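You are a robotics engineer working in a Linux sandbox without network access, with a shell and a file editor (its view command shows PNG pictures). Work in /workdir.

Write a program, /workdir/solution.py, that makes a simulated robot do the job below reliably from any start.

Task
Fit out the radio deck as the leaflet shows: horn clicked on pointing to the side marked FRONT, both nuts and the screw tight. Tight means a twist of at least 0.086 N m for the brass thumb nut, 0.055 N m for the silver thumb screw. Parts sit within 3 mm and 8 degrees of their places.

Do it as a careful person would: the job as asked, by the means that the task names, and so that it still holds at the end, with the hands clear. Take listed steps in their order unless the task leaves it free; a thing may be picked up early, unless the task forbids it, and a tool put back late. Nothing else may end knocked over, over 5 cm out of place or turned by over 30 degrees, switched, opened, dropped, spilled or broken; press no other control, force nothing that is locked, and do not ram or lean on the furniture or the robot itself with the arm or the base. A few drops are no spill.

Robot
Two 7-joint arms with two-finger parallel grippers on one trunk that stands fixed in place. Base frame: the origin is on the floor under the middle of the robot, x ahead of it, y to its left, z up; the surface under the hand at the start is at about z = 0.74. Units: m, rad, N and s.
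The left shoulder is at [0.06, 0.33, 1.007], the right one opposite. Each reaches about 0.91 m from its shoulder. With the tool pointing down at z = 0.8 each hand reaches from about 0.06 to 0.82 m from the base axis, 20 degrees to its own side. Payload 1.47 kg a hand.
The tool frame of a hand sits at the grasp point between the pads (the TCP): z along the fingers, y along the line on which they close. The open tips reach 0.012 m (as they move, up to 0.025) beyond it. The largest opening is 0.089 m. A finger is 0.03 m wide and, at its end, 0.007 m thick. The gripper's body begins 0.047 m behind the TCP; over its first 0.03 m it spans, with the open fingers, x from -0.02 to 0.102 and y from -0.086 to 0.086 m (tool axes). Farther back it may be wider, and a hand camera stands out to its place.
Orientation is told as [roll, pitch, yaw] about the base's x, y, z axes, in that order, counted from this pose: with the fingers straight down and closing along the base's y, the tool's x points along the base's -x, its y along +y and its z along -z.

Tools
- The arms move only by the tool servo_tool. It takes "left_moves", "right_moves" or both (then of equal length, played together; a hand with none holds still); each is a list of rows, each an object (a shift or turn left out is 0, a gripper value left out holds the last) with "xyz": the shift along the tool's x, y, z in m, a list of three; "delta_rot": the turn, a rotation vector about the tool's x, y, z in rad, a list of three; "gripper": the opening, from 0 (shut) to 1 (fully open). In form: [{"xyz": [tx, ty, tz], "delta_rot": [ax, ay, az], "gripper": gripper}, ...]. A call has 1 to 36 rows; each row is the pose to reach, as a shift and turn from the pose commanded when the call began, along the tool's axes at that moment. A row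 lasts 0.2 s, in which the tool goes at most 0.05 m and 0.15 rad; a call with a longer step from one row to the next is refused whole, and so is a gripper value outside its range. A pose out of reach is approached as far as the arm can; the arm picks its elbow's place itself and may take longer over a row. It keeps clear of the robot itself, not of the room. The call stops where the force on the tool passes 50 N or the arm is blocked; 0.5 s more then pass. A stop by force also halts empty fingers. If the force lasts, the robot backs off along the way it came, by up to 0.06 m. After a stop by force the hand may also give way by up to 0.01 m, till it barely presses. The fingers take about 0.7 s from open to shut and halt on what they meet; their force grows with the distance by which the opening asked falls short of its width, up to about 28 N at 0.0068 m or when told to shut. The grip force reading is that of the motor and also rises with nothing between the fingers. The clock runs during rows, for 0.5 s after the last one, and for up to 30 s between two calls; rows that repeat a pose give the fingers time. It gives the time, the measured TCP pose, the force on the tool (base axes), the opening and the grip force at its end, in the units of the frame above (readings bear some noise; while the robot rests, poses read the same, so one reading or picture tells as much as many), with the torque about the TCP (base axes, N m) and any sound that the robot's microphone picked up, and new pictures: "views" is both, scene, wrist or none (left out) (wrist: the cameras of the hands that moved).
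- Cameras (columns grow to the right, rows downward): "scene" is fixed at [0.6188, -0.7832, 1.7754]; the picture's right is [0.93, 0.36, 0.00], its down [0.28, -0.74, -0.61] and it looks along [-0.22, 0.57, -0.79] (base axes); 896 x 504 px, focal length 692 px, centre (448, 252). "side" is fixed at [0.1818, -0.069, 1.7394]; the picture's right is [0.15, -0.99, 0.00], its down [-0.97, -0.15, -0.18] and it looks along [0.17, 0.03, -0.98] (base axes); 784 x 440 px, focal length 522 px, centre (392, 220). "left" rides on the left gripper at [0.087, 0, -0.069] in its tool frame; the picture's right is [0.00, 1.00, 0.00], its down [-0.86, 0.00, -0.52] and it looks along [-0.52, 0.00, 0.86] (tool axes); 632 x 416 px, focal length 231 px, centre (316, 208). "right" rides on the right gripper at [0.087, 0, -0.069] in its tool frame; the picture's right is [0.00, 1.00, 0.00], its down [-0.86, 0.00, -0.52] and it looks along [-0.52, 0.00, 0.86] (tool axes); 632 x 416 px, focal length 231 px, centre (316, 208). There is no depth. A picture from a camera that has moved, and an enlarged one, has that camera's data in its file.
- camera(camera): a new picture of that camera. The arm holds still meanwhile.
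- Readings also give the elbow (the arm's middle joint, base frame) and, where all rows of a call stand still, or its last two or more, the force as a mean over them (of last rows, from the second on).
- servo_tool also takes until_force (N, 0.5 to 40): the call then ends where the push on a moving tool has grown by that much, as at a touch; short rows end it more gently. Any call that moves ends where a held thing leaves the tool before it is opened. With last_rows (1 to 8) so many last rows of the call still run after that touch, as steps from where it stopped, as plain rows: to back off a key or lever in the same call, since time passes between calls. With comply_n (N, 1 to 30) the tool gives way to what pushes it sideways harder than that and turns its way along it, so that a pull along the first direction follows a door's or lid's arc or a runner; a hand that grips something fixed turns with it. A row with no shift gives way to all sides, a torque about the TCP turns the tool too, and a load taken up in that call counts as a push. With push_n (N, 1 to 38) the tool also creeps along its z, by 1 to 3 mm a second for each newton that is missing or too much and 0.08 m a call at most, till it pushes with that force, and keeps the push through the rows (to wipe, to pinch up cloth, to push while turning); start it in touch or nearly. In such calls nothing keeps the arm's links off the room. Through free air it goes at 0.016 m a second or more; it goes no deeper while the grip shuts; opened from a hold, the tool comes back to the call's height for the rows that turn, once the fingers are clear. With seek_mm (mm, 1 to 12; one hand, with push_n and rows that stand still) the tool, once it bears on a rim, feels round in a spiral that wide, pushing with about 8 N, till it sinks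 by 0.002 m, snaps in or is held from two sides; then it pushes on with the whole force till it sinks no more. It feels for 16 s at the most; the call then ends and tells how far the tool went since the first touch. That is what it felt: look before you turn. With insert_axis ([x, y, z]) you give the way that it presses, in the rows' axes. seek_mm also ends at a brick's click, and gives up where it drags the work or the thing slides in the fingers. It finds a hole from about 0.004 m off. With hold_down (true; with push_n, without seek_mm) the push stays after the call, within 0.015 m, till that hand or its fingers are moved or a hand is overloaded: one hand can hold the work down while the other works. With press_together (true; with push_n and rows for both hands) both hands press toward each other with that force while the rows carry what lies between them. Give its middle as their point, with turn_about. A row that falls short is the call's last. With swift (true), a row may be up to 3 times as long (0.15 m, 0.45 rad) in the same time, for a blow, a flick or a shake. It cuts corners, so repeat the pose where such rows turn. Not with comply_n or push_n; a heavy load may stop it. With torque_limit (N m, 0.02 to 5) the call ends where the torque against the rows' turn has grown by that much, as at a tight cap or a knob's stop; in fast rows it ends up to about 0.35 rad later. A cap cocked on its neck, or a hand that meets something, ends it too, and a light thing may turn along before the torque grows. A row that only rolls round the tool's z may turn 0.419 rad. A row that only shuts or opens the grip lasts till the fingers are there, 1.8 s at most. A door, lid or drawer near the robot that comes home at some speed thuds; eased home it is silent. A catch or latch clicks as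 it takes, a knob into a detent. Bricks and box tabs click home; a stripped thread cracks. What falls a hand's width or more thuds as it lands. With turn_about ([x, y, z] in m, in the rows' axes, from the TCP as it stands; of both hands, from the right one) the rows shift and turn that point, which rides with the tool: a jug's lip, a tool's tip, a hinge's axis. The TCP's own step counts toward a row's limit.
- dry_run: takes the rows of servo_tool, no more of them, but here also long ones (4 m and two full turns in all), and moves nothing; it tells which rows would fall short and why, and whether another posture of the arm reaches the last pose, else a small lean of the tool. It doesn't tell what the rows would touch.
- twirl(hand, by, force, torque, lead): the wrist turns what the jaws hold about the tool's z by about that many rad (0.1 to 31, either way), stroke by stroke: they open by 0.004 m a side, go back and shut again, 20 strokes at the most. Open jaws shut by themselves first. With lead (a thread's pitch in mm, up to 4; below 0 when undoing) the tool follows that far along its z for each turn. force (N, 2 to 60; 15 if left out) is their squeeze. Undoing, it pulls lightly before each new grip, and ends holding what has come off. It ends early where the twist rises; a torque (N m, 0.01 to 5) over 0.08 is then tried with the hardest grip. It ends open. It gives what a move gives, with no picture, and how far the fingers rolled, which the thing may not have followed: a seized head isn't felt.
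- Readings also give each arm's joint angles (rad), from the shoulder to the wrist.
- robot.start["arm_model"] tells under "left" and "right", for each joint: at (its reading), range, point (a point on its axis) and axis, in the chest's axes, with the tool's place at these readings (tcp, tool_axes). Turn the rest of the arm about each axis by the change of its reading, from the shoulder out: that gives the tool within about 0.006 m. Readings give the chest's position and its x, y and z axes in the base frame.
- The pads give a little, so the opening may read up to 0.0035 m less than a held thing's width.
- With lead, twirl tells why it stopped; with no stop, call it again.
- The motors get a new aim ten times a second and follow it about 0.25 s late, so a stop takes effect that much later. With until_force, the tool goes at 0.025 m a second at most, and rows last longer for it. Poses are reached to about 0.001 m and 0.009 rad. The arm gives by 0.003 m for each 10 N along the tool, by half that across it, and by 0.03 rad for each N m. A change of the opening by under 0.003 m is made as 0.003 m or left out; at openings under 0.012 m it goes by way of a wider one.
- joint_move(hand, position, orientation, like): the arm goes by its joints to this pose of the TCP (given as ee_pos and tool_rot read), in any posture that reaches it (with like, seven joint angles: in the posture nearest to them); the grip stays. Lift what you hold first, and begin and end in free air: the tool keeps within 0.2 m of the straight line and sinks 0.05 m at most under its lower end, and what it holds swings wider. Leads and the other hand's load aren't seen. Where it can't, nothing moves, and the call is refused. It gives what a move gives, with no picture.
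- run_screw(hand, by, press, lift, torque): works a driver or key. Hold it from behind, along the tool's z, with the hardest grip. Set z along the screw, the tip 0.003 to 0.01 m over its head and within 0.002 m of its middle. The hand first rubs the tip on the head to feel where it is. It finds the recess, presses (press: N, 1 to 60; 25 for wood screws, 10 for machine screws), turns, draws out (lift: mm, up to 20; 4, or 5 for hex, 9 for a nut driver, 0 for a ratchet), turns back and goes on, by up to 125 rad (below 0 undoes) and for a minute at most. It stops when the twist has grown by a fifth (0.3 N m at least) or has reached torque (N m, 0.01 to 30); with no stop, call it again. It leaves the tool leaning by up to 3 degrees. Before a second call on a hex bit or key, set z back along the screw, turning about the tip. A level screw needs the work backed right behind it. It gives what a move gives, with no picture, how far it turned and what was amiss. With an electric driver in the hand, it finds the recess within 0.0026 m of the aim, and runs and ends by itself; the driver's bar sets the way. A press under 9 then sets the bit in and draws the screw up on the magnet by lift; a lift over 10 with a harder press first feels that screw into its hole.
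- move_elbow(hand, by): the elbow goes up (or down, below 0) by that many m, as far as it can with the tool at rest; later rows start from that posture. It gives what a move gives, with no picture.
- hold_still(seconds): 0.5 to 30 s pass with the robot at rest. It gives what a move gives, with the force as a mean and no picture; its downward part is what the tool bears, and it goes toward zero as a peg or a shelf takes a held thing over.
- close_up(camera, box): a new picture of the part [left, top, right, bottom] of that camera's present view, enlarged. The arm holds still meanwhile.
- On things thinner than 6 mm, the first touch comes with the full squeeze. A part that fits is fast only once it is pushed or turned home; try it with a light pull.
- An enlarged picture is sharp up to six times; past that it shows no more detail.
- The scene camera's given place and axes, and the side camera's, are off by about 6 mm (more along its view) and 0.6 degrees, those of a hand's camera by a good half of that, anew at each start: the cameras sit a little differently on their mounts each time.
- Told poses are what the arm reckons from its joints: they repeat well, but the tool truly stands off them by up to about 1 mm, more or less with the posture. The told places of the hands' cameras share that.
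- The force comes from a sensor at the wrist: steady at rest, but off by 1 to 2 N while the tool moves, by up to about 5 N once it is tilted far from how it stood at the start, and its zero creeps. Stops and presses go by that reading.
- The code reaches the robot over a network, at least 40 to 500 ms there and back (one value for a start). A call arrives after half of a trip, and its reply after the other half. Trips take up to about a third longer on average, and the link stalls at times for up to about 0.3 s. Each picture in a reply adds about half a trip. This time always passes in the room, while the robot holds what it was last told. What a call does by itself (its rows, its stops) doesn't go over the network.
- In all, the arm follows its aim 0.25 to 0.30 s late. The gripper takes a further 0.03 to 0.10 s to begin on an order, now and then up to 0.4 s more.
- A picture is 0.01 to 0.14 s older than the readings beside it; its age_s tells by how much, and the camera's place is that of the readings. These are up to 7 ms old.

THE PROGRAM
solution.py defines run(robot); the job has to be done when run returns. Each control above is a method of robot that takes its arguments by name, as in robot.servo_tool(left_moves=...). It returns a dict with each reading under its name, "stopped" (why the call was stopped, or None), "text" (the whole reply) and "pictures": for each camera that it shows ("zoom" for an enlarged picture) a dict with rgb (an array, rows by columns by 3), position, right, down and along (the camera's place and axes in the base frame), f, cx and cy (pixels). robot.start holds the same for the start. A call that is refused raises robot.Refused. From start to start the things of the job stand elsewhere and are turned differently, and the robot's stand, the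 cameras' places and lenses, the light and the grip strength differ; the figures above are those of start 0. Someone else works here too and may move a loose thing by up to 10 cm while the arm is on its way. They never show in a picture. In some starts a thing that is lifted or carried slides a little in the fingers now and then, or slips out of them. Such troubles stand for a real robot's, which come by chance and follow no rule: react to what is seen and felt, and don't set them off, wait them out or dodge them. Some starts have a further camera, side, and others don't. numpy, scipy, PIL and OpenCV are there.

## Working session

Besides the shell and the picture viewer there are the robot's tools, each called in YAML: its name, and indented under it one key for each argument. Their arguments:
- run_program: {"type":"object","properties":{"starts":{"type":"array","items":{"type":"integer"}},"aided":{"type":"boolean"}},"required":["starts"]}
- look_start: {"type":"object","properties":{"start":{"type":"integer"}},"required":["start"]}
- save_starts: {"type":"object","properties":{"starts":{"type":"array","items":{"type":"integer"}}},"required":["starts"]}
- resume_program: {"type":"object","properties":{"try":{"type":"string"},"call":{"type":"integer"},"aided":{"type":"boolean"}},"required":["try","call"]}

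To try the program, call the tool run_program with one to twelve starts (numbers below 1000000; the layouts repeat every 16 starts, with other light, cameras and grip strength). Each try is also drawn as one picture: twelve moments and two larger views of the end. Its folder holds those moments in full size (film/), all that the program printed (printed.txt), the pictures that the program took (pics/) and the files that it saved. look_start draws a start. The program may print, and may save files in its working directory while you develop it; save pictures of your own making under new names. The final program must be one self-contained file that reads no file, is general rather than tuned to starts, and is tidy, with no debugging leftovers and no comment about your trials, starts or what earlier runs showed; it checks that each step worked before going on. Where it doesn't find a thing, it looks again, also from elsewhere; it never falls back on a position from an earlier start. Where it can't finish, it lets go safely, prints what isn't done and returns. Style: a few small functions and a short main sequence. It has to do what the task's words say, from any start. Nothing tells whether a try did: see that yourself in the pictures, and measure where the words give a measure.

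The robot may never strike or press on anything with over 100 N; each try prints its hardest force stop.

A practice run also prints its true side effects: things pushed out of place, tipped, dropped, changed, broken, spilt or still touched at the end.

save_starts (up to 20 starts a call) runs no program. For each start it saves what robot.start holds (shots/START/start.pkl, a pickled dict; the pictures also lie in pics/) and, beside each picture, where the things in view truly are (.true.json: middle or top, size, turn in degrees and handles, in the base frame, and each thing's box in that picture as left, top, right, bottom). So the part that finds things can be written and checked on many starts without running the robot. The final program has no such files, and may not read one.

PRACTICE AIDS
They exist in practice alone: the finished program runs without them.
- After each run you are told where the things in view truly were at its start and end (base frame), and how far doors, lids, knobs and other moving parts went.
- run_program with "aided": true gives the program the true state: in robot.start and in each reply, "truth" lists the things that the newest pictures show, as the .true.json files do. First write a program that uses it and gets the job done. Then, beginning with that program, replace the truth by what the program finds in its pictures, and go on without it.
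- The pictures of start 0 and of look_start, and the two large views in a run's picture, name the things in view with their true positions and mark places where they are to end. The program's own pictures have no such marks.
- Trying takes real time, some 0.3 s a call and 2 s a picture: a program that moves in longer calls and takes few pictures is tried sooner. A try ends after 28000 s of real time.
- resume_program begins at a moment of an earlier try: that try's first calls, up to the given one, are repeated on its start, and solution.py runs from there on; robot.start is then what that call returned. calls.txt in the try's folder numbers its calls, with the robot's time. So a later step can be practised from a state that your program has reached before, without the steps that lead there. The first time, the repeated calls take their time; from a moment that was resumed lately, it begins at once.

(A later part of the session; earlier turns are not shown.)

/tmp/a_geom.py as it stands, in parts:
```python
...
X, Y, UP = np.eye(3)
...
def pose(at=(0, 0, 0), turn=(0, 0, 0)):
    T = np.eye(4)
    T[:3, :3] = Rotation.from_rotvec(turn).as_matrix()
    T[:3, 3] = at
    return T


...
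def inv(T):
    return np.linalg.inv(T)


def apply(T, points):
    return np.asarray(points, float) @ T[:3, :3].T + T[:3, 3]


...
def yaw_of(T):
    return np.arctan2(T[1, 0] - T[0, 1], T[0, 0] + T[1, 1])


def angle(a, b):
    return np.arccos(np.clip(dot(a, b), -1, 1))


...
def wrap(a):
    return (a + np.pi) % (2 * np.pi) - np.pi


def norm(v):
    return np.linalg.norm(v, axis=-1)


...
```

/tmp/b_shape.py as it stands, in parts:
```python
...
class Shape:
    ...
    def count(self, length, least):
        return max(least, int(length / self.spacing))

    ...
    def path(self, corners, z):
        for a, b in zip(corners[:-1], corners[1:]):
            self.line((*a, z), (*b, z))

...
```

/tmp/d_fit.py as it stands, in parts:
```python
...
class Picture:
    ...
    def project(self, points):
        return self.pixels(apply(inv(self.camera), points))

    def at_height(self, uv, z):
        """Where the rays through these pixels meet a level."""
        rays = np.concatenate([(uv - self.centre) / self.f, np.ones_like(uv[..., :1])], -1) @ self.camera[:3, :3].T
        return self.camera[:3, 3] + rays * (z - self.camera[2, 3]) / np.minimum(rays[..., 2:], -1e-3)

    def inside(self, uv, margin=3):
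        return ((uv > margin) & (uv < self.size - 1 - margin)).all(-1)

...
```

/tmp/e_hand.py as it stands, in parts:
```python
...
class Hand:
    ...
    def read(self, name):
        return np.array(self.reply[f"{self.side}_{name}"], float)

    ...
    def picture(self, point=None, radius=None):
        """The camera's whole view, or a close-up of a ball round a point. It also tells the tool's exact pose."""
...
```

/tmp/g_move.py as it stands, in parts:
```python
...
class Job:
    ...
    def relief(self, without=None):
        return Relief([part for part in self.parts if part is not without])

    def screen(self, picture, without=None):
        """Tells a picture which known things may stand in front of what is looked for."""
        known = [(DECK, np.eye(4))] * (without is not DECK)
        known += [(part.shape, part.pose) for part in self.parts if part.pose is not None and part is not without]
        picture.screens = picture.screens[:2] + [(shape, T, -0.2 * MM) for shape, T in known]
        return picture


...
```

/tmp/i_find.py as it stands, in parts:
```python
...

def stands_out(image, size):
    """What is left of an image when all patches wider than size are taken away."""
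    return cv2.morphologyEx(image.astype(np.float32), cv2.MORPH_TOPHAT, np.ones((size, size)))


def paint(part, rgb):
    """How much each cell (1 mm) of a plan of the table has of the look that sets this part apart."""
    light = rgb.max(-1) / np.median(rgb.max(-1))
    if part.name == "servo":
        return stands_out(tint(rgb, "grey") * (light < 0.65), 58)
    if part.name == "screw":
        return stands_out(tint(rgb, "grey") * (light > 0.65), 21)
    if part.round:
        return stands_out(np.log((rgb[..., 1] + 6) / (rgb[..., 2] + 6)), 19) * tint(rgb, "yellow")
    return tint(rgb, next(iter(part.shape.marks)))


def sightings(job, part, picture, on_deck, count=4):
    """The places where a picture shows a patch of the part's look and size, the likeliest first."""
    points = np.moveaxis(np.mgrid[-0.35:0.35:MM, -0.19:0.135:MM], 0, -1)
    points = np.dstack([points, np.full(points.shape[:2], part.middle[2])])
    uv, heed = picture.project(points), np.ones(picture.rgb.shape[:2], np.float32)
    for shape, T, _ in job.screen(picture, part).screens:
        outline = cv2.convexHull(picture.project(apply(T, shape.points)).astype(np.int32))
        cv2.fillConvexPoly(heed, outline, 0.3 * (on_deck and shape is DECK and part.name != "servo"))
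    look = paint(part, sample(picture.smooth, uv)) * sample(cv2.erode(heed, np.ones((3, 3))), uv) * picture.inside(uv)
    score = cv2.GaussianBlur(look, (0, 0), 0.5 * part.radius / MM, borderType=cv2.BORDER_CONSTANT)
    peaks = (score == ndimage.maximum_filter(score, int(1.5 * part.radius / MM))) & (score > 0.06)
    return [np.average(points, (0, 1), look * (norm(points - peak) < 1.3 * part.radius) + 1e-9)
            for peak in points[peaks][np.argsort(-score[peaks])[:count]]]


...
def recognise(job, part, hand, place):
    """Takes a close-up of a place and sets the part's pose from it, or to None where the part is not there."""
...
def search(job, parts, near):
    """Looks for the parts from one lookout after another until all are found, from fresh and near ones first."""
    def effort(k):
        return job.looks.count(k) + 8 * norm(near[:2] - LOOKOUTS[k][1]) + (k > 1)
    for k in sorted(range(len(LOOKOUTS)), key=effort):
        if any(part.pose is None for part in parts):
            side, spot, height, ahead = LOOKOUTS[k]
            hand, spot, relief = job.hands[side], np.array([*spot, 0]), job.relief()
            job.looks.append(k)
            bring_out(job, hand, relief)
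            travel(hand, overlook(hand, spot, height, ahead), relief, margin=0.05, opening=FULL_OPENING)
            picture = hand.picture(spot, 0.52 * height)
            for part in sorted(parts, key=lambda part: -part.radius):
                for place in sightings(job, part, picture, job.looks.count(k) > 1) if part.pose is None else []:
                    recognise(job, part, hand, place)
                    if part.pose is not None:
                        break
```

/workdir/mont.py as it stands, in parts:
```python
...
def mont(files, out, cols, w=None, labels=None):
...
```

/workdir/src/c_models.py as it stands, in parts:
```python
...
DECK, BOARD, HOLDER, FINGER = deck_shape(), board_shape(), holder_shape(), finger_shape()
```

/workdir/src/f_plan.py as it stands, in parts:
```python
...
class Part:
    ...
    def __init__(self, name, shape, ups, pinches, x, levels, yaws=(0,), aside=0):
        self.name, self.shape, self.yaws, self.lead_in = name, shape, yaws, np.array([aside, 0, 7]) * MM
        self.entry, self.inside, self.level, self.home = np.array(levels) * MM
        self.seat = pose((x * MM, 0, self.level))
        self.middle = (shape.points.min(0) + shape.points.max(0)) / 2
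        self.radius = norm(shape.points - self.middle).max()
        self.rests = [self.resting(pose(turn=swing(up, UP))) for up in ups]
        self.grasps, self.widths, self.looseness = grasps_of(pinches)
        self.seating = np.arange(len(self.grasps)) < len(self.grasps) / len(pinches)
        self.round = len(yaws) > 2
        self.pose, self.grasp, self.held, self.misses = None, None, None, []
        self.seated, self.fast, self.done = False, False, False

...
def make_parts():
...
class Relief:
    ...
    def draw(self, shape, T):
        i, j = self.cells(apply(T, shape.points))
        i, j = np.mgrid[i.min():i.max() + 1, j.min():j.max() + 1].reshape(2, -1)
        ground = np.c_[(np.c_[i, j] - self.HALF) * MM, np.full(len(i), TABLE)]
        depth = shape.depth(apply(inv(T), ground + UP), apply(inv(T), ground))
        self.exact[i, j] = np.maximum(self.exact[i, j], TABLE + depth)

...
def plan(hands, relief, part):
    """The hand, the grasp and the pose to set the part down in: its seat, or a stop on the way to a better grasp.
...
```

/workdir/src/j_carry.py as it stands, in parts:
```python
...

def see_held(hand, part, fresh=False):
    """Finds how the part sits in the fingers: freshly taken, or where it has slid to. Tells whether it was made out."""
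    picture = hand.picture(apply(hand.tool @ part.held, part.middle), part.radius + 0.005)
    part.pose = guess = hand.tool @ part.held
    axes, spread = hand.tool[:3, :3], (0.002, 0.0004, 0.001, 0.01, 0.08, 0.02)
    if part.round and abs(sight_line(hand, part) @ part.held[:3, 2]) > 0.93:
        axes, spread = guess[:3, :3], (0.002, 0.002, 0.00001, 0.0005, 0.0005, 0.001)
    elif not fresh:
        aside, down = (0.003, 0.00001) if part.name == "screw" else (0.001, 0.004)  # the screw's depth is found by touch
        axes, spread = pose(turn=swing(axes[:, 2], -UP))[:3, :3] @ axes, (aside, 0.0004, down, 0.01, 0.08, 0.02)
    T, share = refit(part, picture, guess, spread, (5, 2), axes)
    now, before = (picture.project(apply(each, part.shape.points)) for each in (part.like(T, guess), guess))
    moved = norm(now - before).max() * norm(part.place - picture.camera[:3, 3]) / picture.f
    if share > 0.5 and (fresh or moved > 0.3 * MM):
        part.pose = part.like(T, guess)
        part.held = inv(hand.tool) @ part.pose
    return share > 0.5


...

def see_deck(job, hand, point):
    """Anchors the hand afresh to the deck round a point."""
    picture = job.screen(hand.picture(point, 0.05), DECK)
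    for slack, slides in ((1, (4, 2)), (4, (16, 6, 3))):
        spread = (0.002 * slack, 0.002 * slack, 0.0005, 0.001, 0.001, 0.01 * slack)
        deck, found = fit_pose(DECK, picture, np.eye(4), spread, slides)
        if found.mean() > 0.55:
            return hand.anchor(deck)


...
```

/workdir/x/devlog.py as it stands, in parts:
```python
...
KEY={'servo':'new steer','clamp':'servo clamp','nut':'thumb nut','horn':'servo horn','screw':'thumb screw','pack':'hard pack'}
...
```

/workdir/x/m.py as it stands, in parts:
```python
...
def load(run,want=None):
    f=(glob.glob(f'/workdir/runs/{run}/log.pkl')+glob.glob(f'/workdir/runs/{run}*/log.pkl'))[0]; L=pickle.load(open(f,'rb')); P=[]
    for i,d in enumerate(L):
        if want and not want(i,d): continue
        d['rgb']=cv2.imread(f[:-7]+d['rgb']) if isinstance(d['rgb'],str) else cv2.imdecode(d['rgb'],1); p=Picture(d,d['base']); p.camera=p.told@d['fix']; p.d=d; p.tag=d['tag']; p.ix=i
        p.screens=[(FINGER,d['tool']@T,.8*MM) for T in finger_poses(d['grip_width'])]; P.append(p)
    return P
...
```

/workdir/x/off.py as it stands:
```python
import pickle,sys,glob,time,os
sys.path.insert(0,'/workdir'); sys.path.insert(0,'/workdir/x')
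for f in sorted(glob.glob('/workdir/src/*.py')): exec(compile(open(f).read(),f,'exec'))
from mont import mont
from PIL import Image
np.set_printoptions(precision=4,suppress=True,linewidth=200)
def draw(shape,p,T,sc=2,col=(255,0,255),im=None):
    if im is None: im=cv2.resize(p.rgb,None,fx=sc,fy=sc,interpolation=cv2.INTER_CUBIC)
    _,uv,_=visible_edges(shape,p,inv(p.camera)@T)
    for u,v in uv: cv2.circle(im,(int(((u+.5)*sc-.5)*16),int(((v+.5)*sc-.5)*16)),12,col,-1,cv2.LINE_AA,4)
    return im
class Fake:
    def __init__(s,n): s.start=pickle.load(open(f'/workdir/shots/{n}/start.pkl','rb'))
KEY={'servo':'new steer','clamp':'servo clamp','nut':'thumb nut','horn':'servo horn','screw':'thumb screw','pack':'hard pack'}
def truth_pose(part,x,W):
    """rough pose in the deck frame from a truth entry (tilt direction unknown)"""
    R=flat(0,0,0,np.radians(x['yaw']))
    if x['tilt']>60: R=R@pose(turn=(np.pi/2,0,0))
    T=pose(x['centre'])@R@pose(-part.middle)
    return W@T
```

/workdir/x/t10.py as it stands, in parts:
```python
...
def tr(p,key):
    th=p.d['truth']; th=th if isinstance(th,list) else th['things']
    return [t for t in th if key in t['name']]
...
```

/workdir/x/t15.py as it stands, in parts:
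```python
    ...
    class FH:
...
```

```bash
cd /workdir && for s in 0 5 6 8 10; do echo "== $s"; grep -v -E "^    |^SNAP|^ARMED|heard" runs/046_start$s/full.txt | awk '/^found/&&NR<9{next}1' | cut -c1-130 | sed 's/ r\[/ r[/; s/  */ /g; s/servo_tool stopped=//' | awk '{k=$1$2$3; if(k!=p)print; p=k}' > /tmp/l.txt; case $s in 0) head -n 16 /tmp/l.txt;; 5) grep -n -B3 -A3 nowhere /tmp/l.txt;; 6) grep -B5 -A1 nowhere /tmp/l.txt;; 8) grep -E "DROP|:|pack" /tmp/l.txt | head -24;; 10) grep -A14 "take.*horn" /tmp/l.txt | head -16;; esac; done; cat x/t10.py
```

```text
== 0
take right lean1 spot[0. 7.] [101] servo est [ 97.45 -130. -5.36] r[ 10.8 11.3 -86.3] | true-est [-1.6 1.3 -0.1] yaw -87 ti
DROP at [-20. -29. 110.] call 109
servo: it slipped in the fingers
take right lean55 spot[9. 5.] [127] servo est [-23.78 -40.12 9.79] r[90. -0.3 -0.3] | true-est [-1.1 0.1 0. ] yaw 0 tilt 90 #
take right lean0 spot[0. 7.] [144] servo est [179.64 3.82 -0.36] r[ -0. -0. -90.6] | true-est [-0.7 1.2 0.1] yaw -90 tilt 
measure [167] servo est [-47.75 -0.07 16. ] r[-0.2 0.2 0. ] | true-est [-1.3 0.9 -0.7] yaw 0 tilt 0 #51
take left lean0 spot[0. 7.] [176] clamp est [-216.52 45.49 7.79] r[ -0. -0. -180.] | true-est [ 0.2 -1.5 -1.2] yaw -0 tilt
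DROP at [-67. 5. 99.] call 184
clamp: it slipped in the fingers
clamp: it is nowhere to be seen
Stopped the clamp could not be fitted
take right lean0 spot[0. 5.] [370] first nut est [-218.53 -77.96 -0.06] r[ 0. -0. 60.] | true-est [-1.2 0.5 -1. ] yaw 8 tilt 0
DROP at [-150. -52. 65.] call 378
first nut: it slipped in the fingers
take right lean0 spot[0. 5.] [388] first nut est [-150.09 -52.1 -0.06] r[-0. 0. 53.6] | true-est [-0.7 0.8 -0.9] yaw 13 ti
measure [411] first nut est [-12.92 0.07 53.98] r[ 0. 0.2 29.9] | true-est [-1. 0.7 -0.4] yaw -12 tilt 0 #106
== 5
7-take left lean0 spot[0. 7.] [198] clamp est [-216.03 44.51 7.79] r[-0. -0. 0.1] | true-est [ 0.4 -0.5 -1.2] yaw -0 tilt 0 
8-DROP at [-66. 5. 100.] call 206
9-clamp: it slipped in the fingers
10:clamp: it is nowhere to be seen
11-take left lean21 spot[0. 3.2] [301] clamp est [-67.98 4.2 51.89] r[ -7.3 -19.8 -0.5] | true-est [ 1.1 -0.5 0.3] yaw 1 tilt 
12-measure [331] clamp est [-47.68 -0.33 44.7 ] r[ 0.3 -0.7 -0.4] | true-est [-0.4 -0.6 -1.3] yaw -0 tilt 0 #100
13-take right lean0 spot[0. 5.] [363] first nut est [-258. -17.76 -0.06] r[ 0. 0. 60.] | true-est [-0. 0. -0.8] yaw -10 tilt
--
23-take right lean4 spot[-9. 3.2] [434] horn est [-130.83 30.1 1.57] r[ 17.5 4.8 -119.5] | true-est [0. 0.5 0.5] yaw -11
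24-DROP at [-19. 17. 104.] call 442
25-horn: it slipped in the fingers
26:horn: it is nowhere to be seen
27-Stopped the horn could not be fitted
28-take right lean15 spot[0. 5.] [620] pack est [222.91 -91.87 -0.36] r[-0. 0. 37.9] | true-est [1.1 1. 1. ] yaw 38 tilt 0 #168
29-DROP at [115. -33. 77.] call 628
== 6
measure [363] second nut est [-83.31 0.01 53.95] r[ 0.2 0.1 75.2] | true-est [ 1.7 -1.4 -1.3] yaw -106 tilt 0 #107
measure [365] servo est [-48. 0.12 15.79] r[-0.2 -0.4 2. ] | true-est [ 1.5 -1.6 -0.9] yaw 0 tilt 0 #109
take right lean0 spot[0. 3.2] [370] horn est [-137.89 21.34 0.04] r[ 0. -0. 156.1] | true-est [ 0.9 -0.8 -0.9] yaw 156 t
DROP at [-82. 7. 105.] call 378
horn: it slipped in the fingers
horn: it is nowhere to be seen
Stopped the horn could not be fitted
== 8
DROP at [-64. -36. 105.] call 107
servo: it slipped in the fingers
DROP at [-105. 15. 93.] call 188
clamp: it slipped in the fingers
DROP at [-32. -4. 105.] call 262
first nut: it slipped in the fingers
DROP at [-225. -26. 64.] call 307
second nut: it slipped in the fingers
DROP at [-110. 41. 92.] call 355
horn: it slipped in the fingers
DROP at [ 17. -76. 46.] call 436
screw: it slipped in the fingers
take left lean8 spot[0. 7.] [491] pack est [ 154.71 -138.55 -3.92] r[ 8.1 2.2 -32.6] | true-est [-0.3 -0.2 -0.3] yaw -32 tilt
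DROP at [49. -0. 74.] call 500
pack: it slipped in the fingers
measure [507] pack est None #140
measure [512] pack est None #142
measure [517] pack est None #144
take right lean8 spot[0. 7.] [526] pack est [51.86 10.57 24.31] r[-0.5 -8. 3.8] | true-est [ 0.2 -1. -0.6] yaw 4 tilt 8 #146
pack: it does not go in
take right lean0 spot[0. 7.] [620] pack est [188.04 26.15 -0.36] r[-0. -0. 0.1] | true-est [ 0.4 -1.2 -1.1] yaw 0 tilt 0 #182
pack: it does not go in
take right lean0 spot[0. 7.] [710] pack est [189.16 26.85 -0.36] r[-0. -0. 0.2] | true-est [ 0.2 -0.9 -1.1] yaw 0 tilt 0 #216
pack: it does not go in
== 10
take right lean5 spot[9. 3.2] [411] horn est [-148.48 33.15 0.31] r[ 4.6 1.9 73.8] | true-est [ 0. -2.6 -1.3] yaw 74 tilt 
DROP at [-121. 26. 104.] call 419
horn: it slipped in the fingers
horn: no hand gets at it
horn: it is nowhere to be seen
Stopped the horn could not be fitted
take right lean14 spot[0. 7.] [755] pack est [301.61 64.8 -0.71] r[ -13.8 9.4 -112. ] | true-est [-0.5 -1.8 -0.5] yaw -112 t
DROP at [217. 41. 65.] call 763
pack: it slipped in the fingers
take right lean0 spot[0. 7.] [773] pack est [211.4 41.9 -0.36] r[ -0. -0. -76.8] | true-est [-0.2 -2.1 -1.4] yaw -77 tilt 0
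measure [797] pack est [42.97 -0.59 17.11] r[ 0. -0.3 -0.1] | true-est [-0.2 -2. -1.5] yaw 0 tilt 0 #183
"""t10.py runs-glob mode(tilted|all|absent) : offline recognise on logged close-ups"""
exec(open('/workdir/x/m.py').read().split("if __name__")[0])
class FH:
    def __init__(s,p): s.p=p
    def picture(s,*a): return s.p
def tr(p,key):
    th=p.d['truth']; th=th if isinstance(th,list) else th['things']
    return [t for t in th if key in t['name']]
def one(run):
    out=[]; ims=[]; lab=[]
    for p in load(run,lambda i,d:d['tag']=='recognise' and d['fits'] and d['truth'] is not None):
        name=p.d['fits'][0][0]; job=Job.__new__(Job); job.parts=make_parts()
        for q,(n,T,s) in zip(job.parts,p.d['parts']): q.pose=T
        part=[q for q in job.parts if q.name==name][0]; part.pose=None
        if len(sys.argv)>3 and name.split()[-1] not in sys.argv[3].split(','): continue
        ts=tr(p,KEY[name.split()[-1]]); t=min(ts,key=lambda t:norm(p.project(apply(p.d['base'],t['centre']))-p.size/2)) if ts else None
        c=apply(p.d['base'],t['centre']) if t else None
        there=t is not None and norm(p.project(c)-p.size/2)<110
        kind='absent' if not there else 'tilted' if 3<t['tilt']<75 else 'plain'
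        if kind not in sys.argv[2].split(','): continue
        place=p.at_height(p.size/2,part.middle[2])
        t0=time.time(); recognise(job,part,FH(p),place); dt=time.time()-t0
        if part.pose is None: o='NONE'; im=cv2.resize(p.rgb,None,fx=2,fy=2)
        else:
            T=inv(p.d['base'])@part.pose; im=draw(part.shape,p,part.pose)
            o=f"e{((part.place-c)*1e3).round(0)} yaw{np.degrees(wrap(yaw_of(T)-np.radians(t['yaw']))):.0f} tilt{np.degrees(angle(T[:3,2],UP)):.0f}/{t['tilt']}" if t else 'FALSE'
        out.append(f"{run} #{p.ix} {name} {kind} {o} {dt:.1f}s"); ims.append(Image.fromarray(im).resize((480,316))); lab.append(f'{run} {p.ix} {o}')
    return out,ims,lab
if __name__=='__main__':
    import multiprocessing as mp
    cv2.setNumThreads(1)
    runs=sorted(os.path.basename(os.path.dirname(f)) for g in sys.argv[1].split(',') for f in glob.glob(f'/workdir/runs/{g}/log.pkl'))
    R=mp.Pool(2).map(one,runs,1)
    print('\n'.join(o for r in R for o in r[0]))
    ims=[i for r in R for i in r[1]][:24]
    if ims: mont(ims,'/workdir/v/a.png',4,480,labels=[l for r in R for l in r[2]][:24])
```

```bash
cd /workdir && for a in 046_start0:list:184:260 046_start1:list:393:430 046_start2:list:425:520 046_start3:list:590:700 046_start5:list:206:300 046_start5:list:442:520 046_start6:list:378:450 046_start8:list:526:600 046_start10:list:419:560; do echo -n "$a  "; python x/m.py $a x | sed 's/recognise/r/g; s/search/S/g; s/see_held/h/g; s/see_deck/d/g'; done
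```

```text
046_start0:list:184:260  54:r@190 55:S@194 56:r@195 57:S@200 58:S@204 59:r@205 60:S@215 61:S@219 62:S@224 63:S@230 64:S@234 65:S@238 66:S@248 67:r@249 68:S@254 69:r@255 70:S@260 
046_start1:list:393:430  113:r@399 114:S@403 115:r@404 116:r@413 117:r@422 
046_start2:list:425:520  128:r@431 129:S@435 130:r@436 131:r@437 132:S@441 133:r@442 134:r@443 135:r@444 136:r@445 137:S@449 138:r@450 139:r@451 140:S@459 141:r@460 142:r@461 143:r@462 144:r@463 145:S@467 146:r@468 147:r@469 148:r@470 149:r@471 150:S@475 151:r@476 152:r@477 153:r@478 154:r@479 155:S@485 156:r@486 157:r@487 158:r@488 159:r@489 160:S@493 161:r@494 162:r@495 163:r@496 164:r@497 165:S@504 166:r@505 167:r@506 168:r@507 169:r@508 170:S@517 171:r@518 172:r@519 173:r@520 
046_start3:list:590:700  184:r@593 185:S@597 186:r@598 187:r@599 188:r@600 189:r@601 190:S@605 191:r@606 192:r@607 193:r@608 194:r@609 195:S@619 196:r@620 197:r@621 198:r@622 199:r@623 200:S@628 201:r@629 202:r@630 203:r@631 204:r@632 205:S@636 206:r@637 207:r@638 208:r@639 209:r@640 210:S@651 211:r@652 212:r@653 213:r@654 214:r@655 215:S@661 216:r@662 217:r@663 218:r@664 219:r@665 220:S@669 221:r@670 222:r@671 223:r@672 224:r@673 225:S@678 226:r@679 227:r@680 228:r@681 229:r@682 230:S@691 231:r@692 232:r@693 233:r@694 234:r@695 235:S@700 
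046_start5:list:206:300  62:r@212 63:S@217 64:S@221 65:r@222 66:S@226 67:r@227 68:S@235 69:S@239 70:S@244 71:S@250 72:S@254 73:S@258 74:S@268 75:r@269 76:S@274 77:r@275 78:S@279 79:r@280 80:S@286 81:r@287 82:S@291 83:r@292 84:S@296 85:r@297 
046_start5:list:442:520  127:r@448 128:S@452 129:r@453 130:S@457 131:r@458 132:S@463 133:S@472 134:r@473 135:S@478 136:r@479 137:S@484 138:S@490 139:S@494 140:r@495 141:S@503 142:r@504 143:S@509 144:r@510 145:S@519 146:r@520 
046_start6:list:378:450  112:r@384 113:S@397 114:S@401 115:S@405 116:S@414 117:S@418 118:S@423 119:S@430 120:S@434 121:S@438 122:S@448 
046_start8:list:526:600  146:r@526 147:h@531 148:h@535 149:d@536 150:h@538 151:d@539 152:h@541 153:d@542 154:h@544 155:d@545 156:h@547 157:d@548 158:h@556 159:h@558 160:d@559 161:h@561 162:d@562 163:h@564 164:d@565 165:h@567 166:d@568 167:h@570 168:d@571 169:h@579 170:h@581 171:d@582 172:h@584 173:d@585 174:h@587 175:d@588 176:h@590 177:d@591 178:h@593 179:d@594 
046_start10:list:419:560  118:r@425 119:S@434 120:r@435 121:r@444 122:r@458 123:r@467 124:S@476 125:r@477 126:S@482 127:r@483 128:S@487 129:r@488 130:S@496 131:r@497 132:r@506 133:S@510 134:S@520 135:r@521 136:r@537 137:r@546 138:S@555 139:r@556 
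```

```bash
cd /workdir && python x/m.py 046_start0:54:55:56,046_start1:115:116,046_start2:128:129,046_start3:184:185,046_start5:62:63:65:127:128:129,046_start6:112:113,046_start8:157:158,046_start10:120:121:122:123:125 x 5 380 nofit
```

```text
(no output)
```

View /workdir/v/a.png

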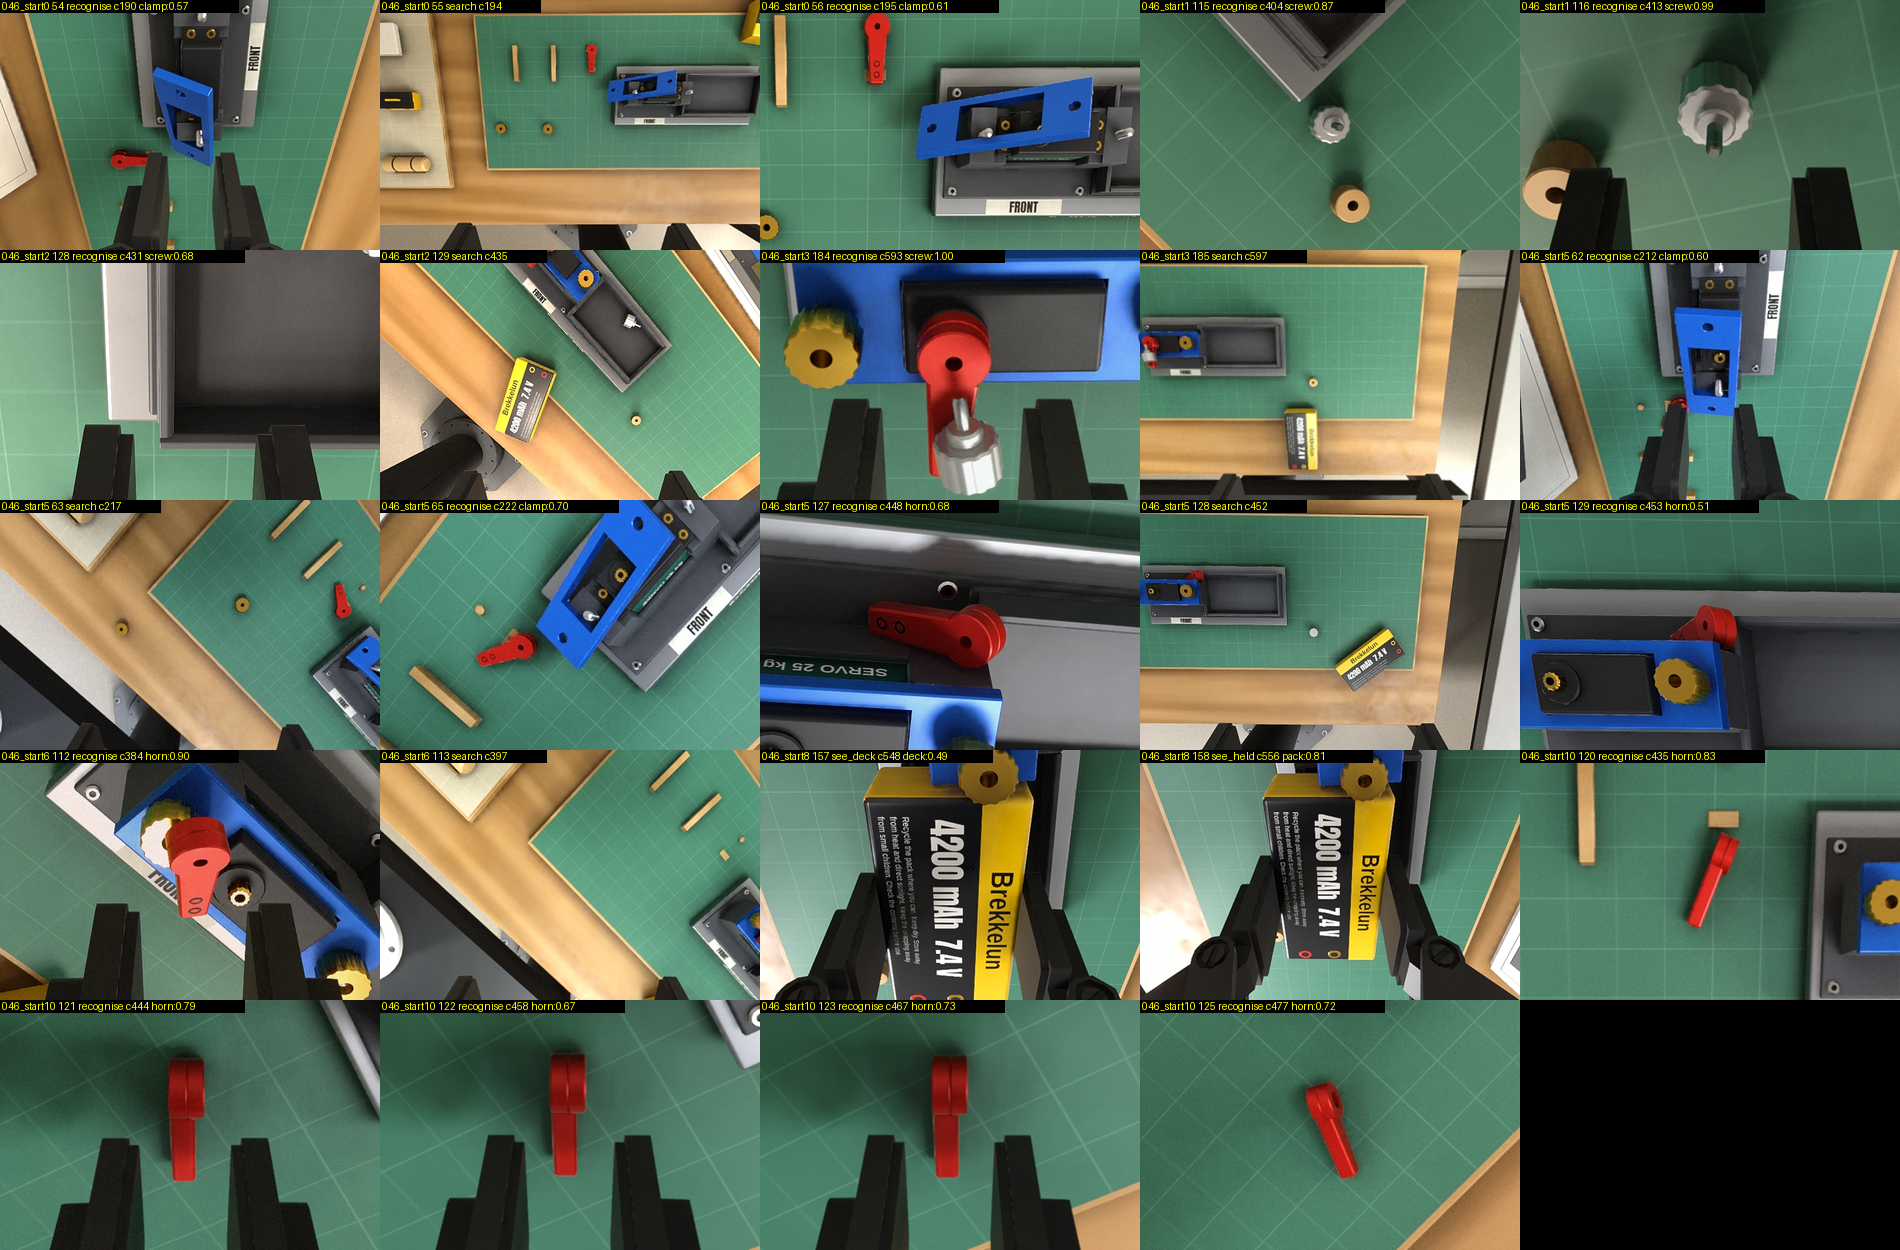

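```bash
cd /workdir && cat x/t15.py | head -30; cat > x/t31.py <<'E'
"""t31.py run:idx,.. : recognise (from scratch) + plan, with the place put on the relief"""
exec(open('/workdir/x/t10.py').read().split("def one")[0])
def mkjob(p,run):
    job=Job(Fake(int(run.split('start')[1])%16)); 
    for h in job.hands: h.base=p.d['base']
    for q,(n,T,s) in zip(job.parts,p.d['parts']): q.pose=T
    return job
def one(a):
    run,i=a; p=load(run,lambda k,d:k==i)[0]
    name=p.d['fits'][0][0]; job=mkjob(p,run)
    part=[q for q in job.parts if q.name==name][0]; part.pose=None
    ts=tr(p,KEY[name.split()[-1]]); t=min(ts,key=lambda t:norm(p.project(apply(p.d['base'],t['centre']))-p.size/2)) if ts else None
    c=apply(p.d['base'],t['centre']) if t else None
    place=p.at_height(p.project(c) if t and os.environ.get('AIM') else p.size/2,part.middle[2])
    t0=time.time(); recognise(job,part,FH(p),place); dt=time.time()-t0
    if part.pose is None: o='NONE'; im=cv2.resize(p.rgb,None,fx=2,fy=2)
    else:
        T=inv(p.d['base'])@part.pose; im=draw(part.shape,p,part.pose)
        o=f"e{((part.place-c)*1e3).round(0)} yaw{np.degrees(wrap(yaw_of(T)-np.radians(t['yaw']))):.0f} tilt{np.degrees(angle(T[:3,2],UP)):.0f}/{t['tilt']}" if t else 'FALSE'
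        if os.environ.get('PLAN'):
            r=plan(job.hands,job.relief(without=part),part)
            o+=' plan:'+('None' if r is None else f"{r[0].side} w{part.widths[r[1]]*1e3:.0f} lean{np.degrees(angle((part.pose@part.grasps[r[1]])[:3,2],-UP)):.0f} seat{r[3]} goal tilt{np.degrees(angle(r[2][:3,2],UP)):.0f}")
    print(run,i,name,o,(c*1e3).round(0) if t else '',t['tilt'] if t else '',f'{dt:.1f}s',flush=True); return Image.fromarray(im).resize((480,316)),f'{run} {i} {o}'
if __name__=='__main__':
    import multiprocessing as mp
    cv2.setNumThreads(1)
    A=[(a.split(':')[0],int(i)) for a in sys.argv[1:] for i in a.split(':')[1].split(',')]
    R=mp.Pool(2).map(one,A,1); mont([r[0] for r in R[:24]],'/workdir/v/a.png',4,400,labels=[r[1] for r in R[:24]])
E
ls shots | tr '\n' ' '; time AIM=1 PLAN=1 python x/t31.py 046_start1:116 046_start10:120,121,122 046_start0:172,175,211,247
```

```text
"""t15.py run:index:part ... : replays recognise and plan on logged pictures"""
exec(open('/workdir/x/t12.py').read())
exec(open('/workdir/x/t8.py').read().split("if __name__")[0].split('\n',1)[1])
def replay(run,i,name,place=None):
    L=pickle.load(open(f'/workdir/runs/{run}/log.pkl','rb')); d=L[i]
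    job=restore(f"{run}/snap_to_{name}.pkl")
    for q,(n,T,s) in zip(job.parts,d['parts']): q.pose,q.seated=T,s
    part=[q for q in job.parts if q.name.startswith(name)][0]
    p=pic(f'/workdir/runs/{run}',d,part)
    class FH:
        def picture(s,*a): return p
    before=part.pose
    recognise(job,part,FH(),part.place if before is not None else p.at_height(p.size/2.,part.middle[2]))
    return job,part,d,p,before
if __name__=='__main__' and sys.argv[0].endswith('t15.py'):
  ims=[]
  for a in sys.argv[1:]:
    run,i,name=a.split(':'); job,part,d,p,before=replay(run,int(i),name); T=part.pose
    if T is None: print(a,'not found'); ims.append(p.rgb); continue
    ims.append(draw(part.shape,p,T,1)); relief=job.relief(without=part)
    print(a,d['tag'],'before',show(before) if before is not None else None,'now',show(T),err(d,part,T),'gap %.1f'%(1e3*relief.gap(relief.low,T,part.shape.points)),end=' -> ')
    try: h,g,goal,seated=plan(job.hands,relief,part); print(h.side,desc(g),seated)
    except TypeError as e: print('no plan')
  ims+=[0*ims[0]]*(-len(ims)%3); Image.fromarray(np.vstack([np.hstack(ims[k:k+3]) for k in range(0,len(ims),3)])).save('/workdir/v/a.png')
0 1 10 11 12 13 14 15 2 3 4 5 6 7 8 9 046_start1 116 screw e[-6.  3.  2.] yaw-175 tilt0/180 plan:right w13 lean0 seatTrue goal tilt0 [131. -20.   8.] 180 3.3s
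046_start10 121 horn NONE [-142.  -10.    5.] 90 5.1s
046_start10 120 horn e[-1.  0.  2.] yaw90 tilt90/90 plan:None [-139.   15.    5.] 90 7.2s
046_start10 122 horn NONE [-142.  -38.    4.] 90 6.2s
046_start0 172 horn e[ 1. -1. -0.] yaw180 tilt7/180 plan:right w14 lean7 seatTrue goal tilt0 [ -87. -150.   -6.] 180 5.6s
046_start0 175 horn e[ 1. -1. -1.] yaw-180 tilt4/180 plan:right w14 lean4 seatTrue goal tilt0 [147.   6.   4.] 180 5.1s
046_start0 211 horn e[ 1. -0. -0.] yaw180 tilt0/180 plan:left w14 lean0 seatTrue goal tilt0 [-148.   -9.    4.] 180 5.1s
046_start0 247 horn e[ 2. -1.  0.] yaw72 tilt180/180 plan:None [-149.  -11.    4.] 180 4.4s
real	0m32.986s
user	0m57.364s
sys	0m1.060s
```

View /workdir/v/a.png

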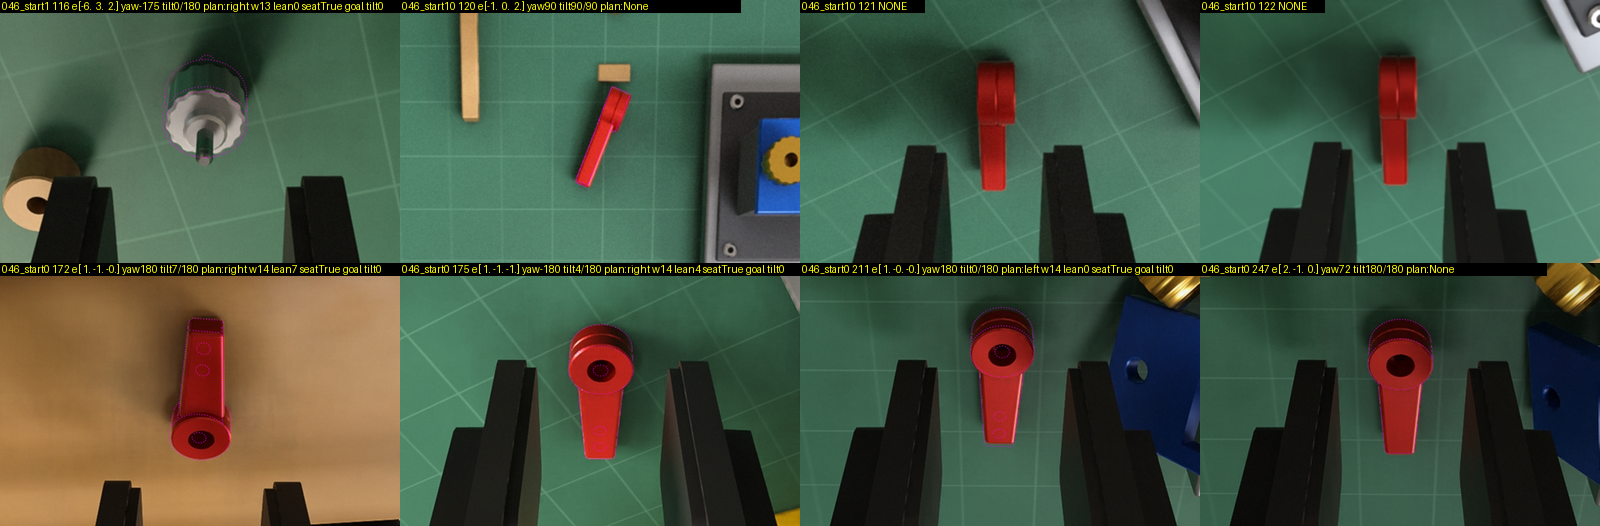

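```bash
cd /workdir && cp -r src /tmp/src_050 && cat > x/t32.py <<'E'
"""rank of the true place among sightings, over logged search pictures"""
exec(open('/workdir/x/t10.py').read().split("def one")[0])
def one(run):
    out=[]; job=Job.__new__(Job); job.parts=make_parts(); seen=0
    for p in load(run,lambda i,d:d['tag']=='search' and d['truth'] is not None):
        for q,(n,T,s) in zip(job.parts,p.d['parts']): q.pose=T
        if sum(q.pose is None for q in job.parts)==1:
            seen+=1
            if seen%3 and seen>6: continue
        for part in job.parts:
            if part.pose is not None: continue
            ts=[apply(p.d['base'],t['centre']) for t in tr(p,KEY[part.name.split()[-1]])]
            ts=[c for c in ts if p.inside(p.project(c),15) and not any(q.pose is not None and q.round and norm(q.place-c)<.008 for q in job.parts)]
            for second in (0,1):
                p.screens=p.screens[:2]; S=sightings(job,part,p,second)
                hit=[k for k,s in enumerate(S) if any(norm(p.at_height(p.project(c),s[2])-s)<.004+.5*part.radius for c in ts)]
                out.append((run,p.ix,part.name.split()[-1],second,len(ts)>0,bool(ts) and max(c[2] for c in ts)>part.middle[2]+.009,hit[0] if hit else -1,len(S)))
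    return out
if __name__=='__main__':
    import multiprocessing as mp
    cv2.setNumThreads(1)
    runs=sorted(os.path.basename(os.path.dirname(f)) for g in sys.argv[1].split(',') for f in glob.glob(f'/workdir/runs/{g}/log.pkl'))
    R=[o for r in mp.Pool(2).map(one,runs,1) for o in r]
    for name in KEY:
        for second in (0,1):
            o=f'{name:6} look{second}'
            for high in (0,1):
                r=[x for x in R if x[2]==name and x[3]==second and x[4] and x[5]==high]
                o+=f" | {'deck' if high else 'board'} n{len(r)} first {sum(x[6]==0 for x in r)} later {sum(x[6]>0 for x in r)} missed {sum(x[6]<0 for x in r)}"
            r=[x for x in R if x[2]==name and x[3]==second and not x[4]]
            print(o,f'| absent n{len(r)} false {sum(x[7] for x in r)}')
    print([(x[0][4:],x[1],x[2]) for x in R if x[3]==int(os.environ.get('L',1)) and x[4] and x[6]<0][:40])
E
time python x/t32.py '045_*,046_*'
```

```text
servo  look0 | board n27 first 25 later 2 missed 0 | deck n0 first 0 later 0 missed 0 | absent n4 false 2
servo  look1 | board n27 first 25 later 2 missed 0 | deck n0 first 0 later 0 missed 0 | absent n4 false 2
clamp  look0 | board n22 first 22 later 0 missed 0 | deck n12 first 0 later 0 missed 12 | absent n31 false 1
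clamp  look1 | board n22 first 22 later 0 missed 0 | deck n12 first 4 later 0 missed 8 | absent n31 false 10
nut    look0 | board n55 first 37 later 18 missed 0 | deck n0 first 0 later 0 missed 0 | absent n17 false 29
nut    look1 | board n55 first 37 later 18 missed 0 | deck n0 first 0 later 0 missed 0 | absent n17 false 29
horn   look0 | board n34 first 29 later 0 missed 5 | deck n8 first 0 later 0 missed 8 | absent n19 false 2
horn   look1 | board n34 first 29 later 0 missed 5 | deck n8 first 3 later 0 missed 5 | absent n19 false 2
screw  look0 | board n28 first 15 later 10 missed 3 | deck n8 first 0 later 0 missed 8 | absent n39 false 145
screw  look1 | board n28 first 15 later 10 missed 3 | deck n8 first 0 later 0 missed 8 | absent n39 false 156
pack   look0 | board n20 first 20 later 0 missed 0 | deck n3 first 0 later 0 missed 3 | absent n22 false 5
pack   look1 | board n20 first 20 later 0 missed 0 | deck n3 first 3 later 0 missed 0 | absent n22 false 5
[('start53', 31, 'screw'), ('start59', 30, 'screw'), ('start60', 30, 'screw'), ('start0', 55, 'clamp'), ('start0', 116, 'clamp'), ('start0', 140, 'clamp'), ('start0', 146, 'clamp'), ('start0', 161, 'clamp'), ('start10', 153, 'horn'), ('start10', 156, 'horn'), ('start10', 162, 'horn'), ('start10', 165, 'horn'), ('start10', 168, 'horn'), ('start2', 129, 'screw'), ('start2', 132, 'screw'), ('start2', 140, 'screw'), ('start2', 254, 'screw'), ('start3', 185, 'screw'), ('start3', 195, 'screw'), ('start3', 215, 'screw'), ('start3', 230, 'screw'), ('start5', 64, 'clamp'), ('start5', 66, 'clamp'), ('start5', 74, 'clamp'), ('start6', 114, 'horn'), ('start6', 115, 'horn'), ('start6', 124, 'horn'), ('start6', 127, 'horn'), ('start6', 136, 'horn')]
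real	0m26.785s
user	0m43.615s
sys	0m7.836s
```

```bash
cd /workdir && python - <<'E'
def sub(f,a,b):
    s=open(f).read(); assert s.count(a)==1,(f,a,s.count(a)); open(f,'w').write(s.replace(a,b))
sub('src/i_find.py','''def stands_out(image, size):
    """What is left of an image when all patches wider than size are taken away."""
    return cv2.morphologyEx(image.astype(np.float32), cv2.MORPH_TOPHAT, np.ones((size, size)))
''','''def stands_out(image, *sizes):
    """What is left of an image when all patches larger than one of the sizes are taken away."""
    return np.min([cv2.morphologyEx(image.astype(np.float32), cv2.MORPH_TOPHAT, np.ones(size)) for size in sizes], 0)
''')
sub('src/i_find.py','''(light < 0.65), 58)''','''(light < 0.65), (58, 58))''')
sub('src/i_find.py','''(light > 0.65), 21)''','''(light > 0.65), (1, 27), (27, 1))''')
sub('src/i_find.py','''(rgb[..., 2] + 6)), 19)''','''(rgb[..., 2] + 6)), (1, 21), (21, 1))''')
sub('src/i_find.py','''def sightings(job, part, picture, on_deck, count=4):''','''def sightings(job, part, picture, count=4):''')
sub('src/i_find.py','''    for shape, T, _ in job.screen(picture, part).screens:
        outline = cv2.convexHull(picture.project(apply(T, shape.points)).astype(np.int32))
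        cv2.fillConvexPoly(heed, outline, 0.3 * (on_deck and shape is DECK and part.name != "servo"))
''','''    for shape, T, _ in [] if part.gaudy else job.screen(picture, part).screens:
        outline = cv2.convexHull(picture.project(apply(T, shape.points)).astype(np.int32))
        cv2.fillConvexPoly(heed, outline, 0.6 * (shape is DECK and part.name != "servo"))
''')
sub('src/i_find.py','''sightings(job, part, picture, job.looks.count(k) > 1)''','''sightings(job, part, picture)''')
sub('src/f_plan.py','''        self.round = len(yaws) > 2
''','''        self.round, self.gaudy = len(yaws) > 2, name in ("clamp", "horn")  # nothing near has their colours
''')
E
sed -i 's/S=sightings(job,part,p,second)/S=sightings(job,part,p)/; s/for second in (0,1)/for second in (1,)/' x/t32.py; time python x/t32.py '045_*,046_*'
```

```text
servo  look1 | board n27 first 25 later 2 missed 0 | deck n0 first 0 later 0 missed 0 | absent n4 false 2
clamp  look1 | board n22 first 22 later 0 missed 0 | deck n12 first 12 later 0 missed 0 | absent n31 false 14
nut    look1 | board n55 first 53 later 2 missed 0 | deck n0 first 0 later 0 missed 0 | absent n17 false 24
horn   look1 | board n34 first 29 later 0 missed 5 | deck n8 first 8 later 0 missed 0 | absent n19 false 8
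screw  look1 | board n28 first 20 later 8 missed 0 | deck n8 first 3 later 1 missed 4 | absent n39 false 147
pack   look1 | board n20 first 20 later 0 missed 0 | deck n3 first 3 later 0 missed 0 | absent n22 false 6
[('start10', 153, 'horn'), ('start10', 156, 'horn'), ('start10', 162, 'horn'), ('start10', 165, 'horn'), ('start10', 168, 'horn'), ('start3', 185, 'screw'), ('start3', 195, 'screw'), ('start3', 215, 'screw'), ('start3', 230, 'screw')]
real	0m13.900s
user	0m22.788s
sys	0m3.482s
```

```bash
cd /workdir && python - <<'E'
def sub(f,a,b):
    s=open(f).read(); assert s.count(a)==1,(f,a,s.count(a)); open(f,'w').write(s.replace(a,b))
sub('src/i_find.py','''in [] if part.gaudy else job.screen''','''in job.screen''')
sub('src/i_find.py','''0.6 * (shape is DECK and part.name != "servo"))''','''0.6 * (part.name != "servo"))''')
E
time python x/t32.py '043_*,045_*,046_*'
```

```text
servo  look1 | board n43 first 40 later 3 missed 0 | deck n0 first 0 later 0 missed 0 | absent n8 false 3
clamp  look1 | board n34 first 34 later 0 missed 0 | deck n12 first 12 later 0 missed 0 | absent n33 false 14
nut    look1 | board n79 first 73 later 6 missed 0 | deck n0 first 0 later 0 missed 0 | absent n21 false 63
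horn   look1 | board n48 first 43 later 0 missed 5 | deck n8 first 8 later 0 missed 0 | absent n21 false 4
screw  look1 | board n43 first 30 later 12 missed 1 | deck n8 first 5 later 3 missed 0 | absent n55 false 211
pack   look1 | board n32 first 32 later 0 missed 0 | deck n18 first 18 later 0 missed 0 | absent n46 false 15
[('start49', 30, 'screw'), ('start10', 153, 'horn'), ('start10', 156, 'horn'), ('start10', 162, 'horn'), ('start10', 165, 'horn'), ('start10', 168, 'horn')]
real	0m19.255s
user	0m31.892s
sys	0m5.025s
```

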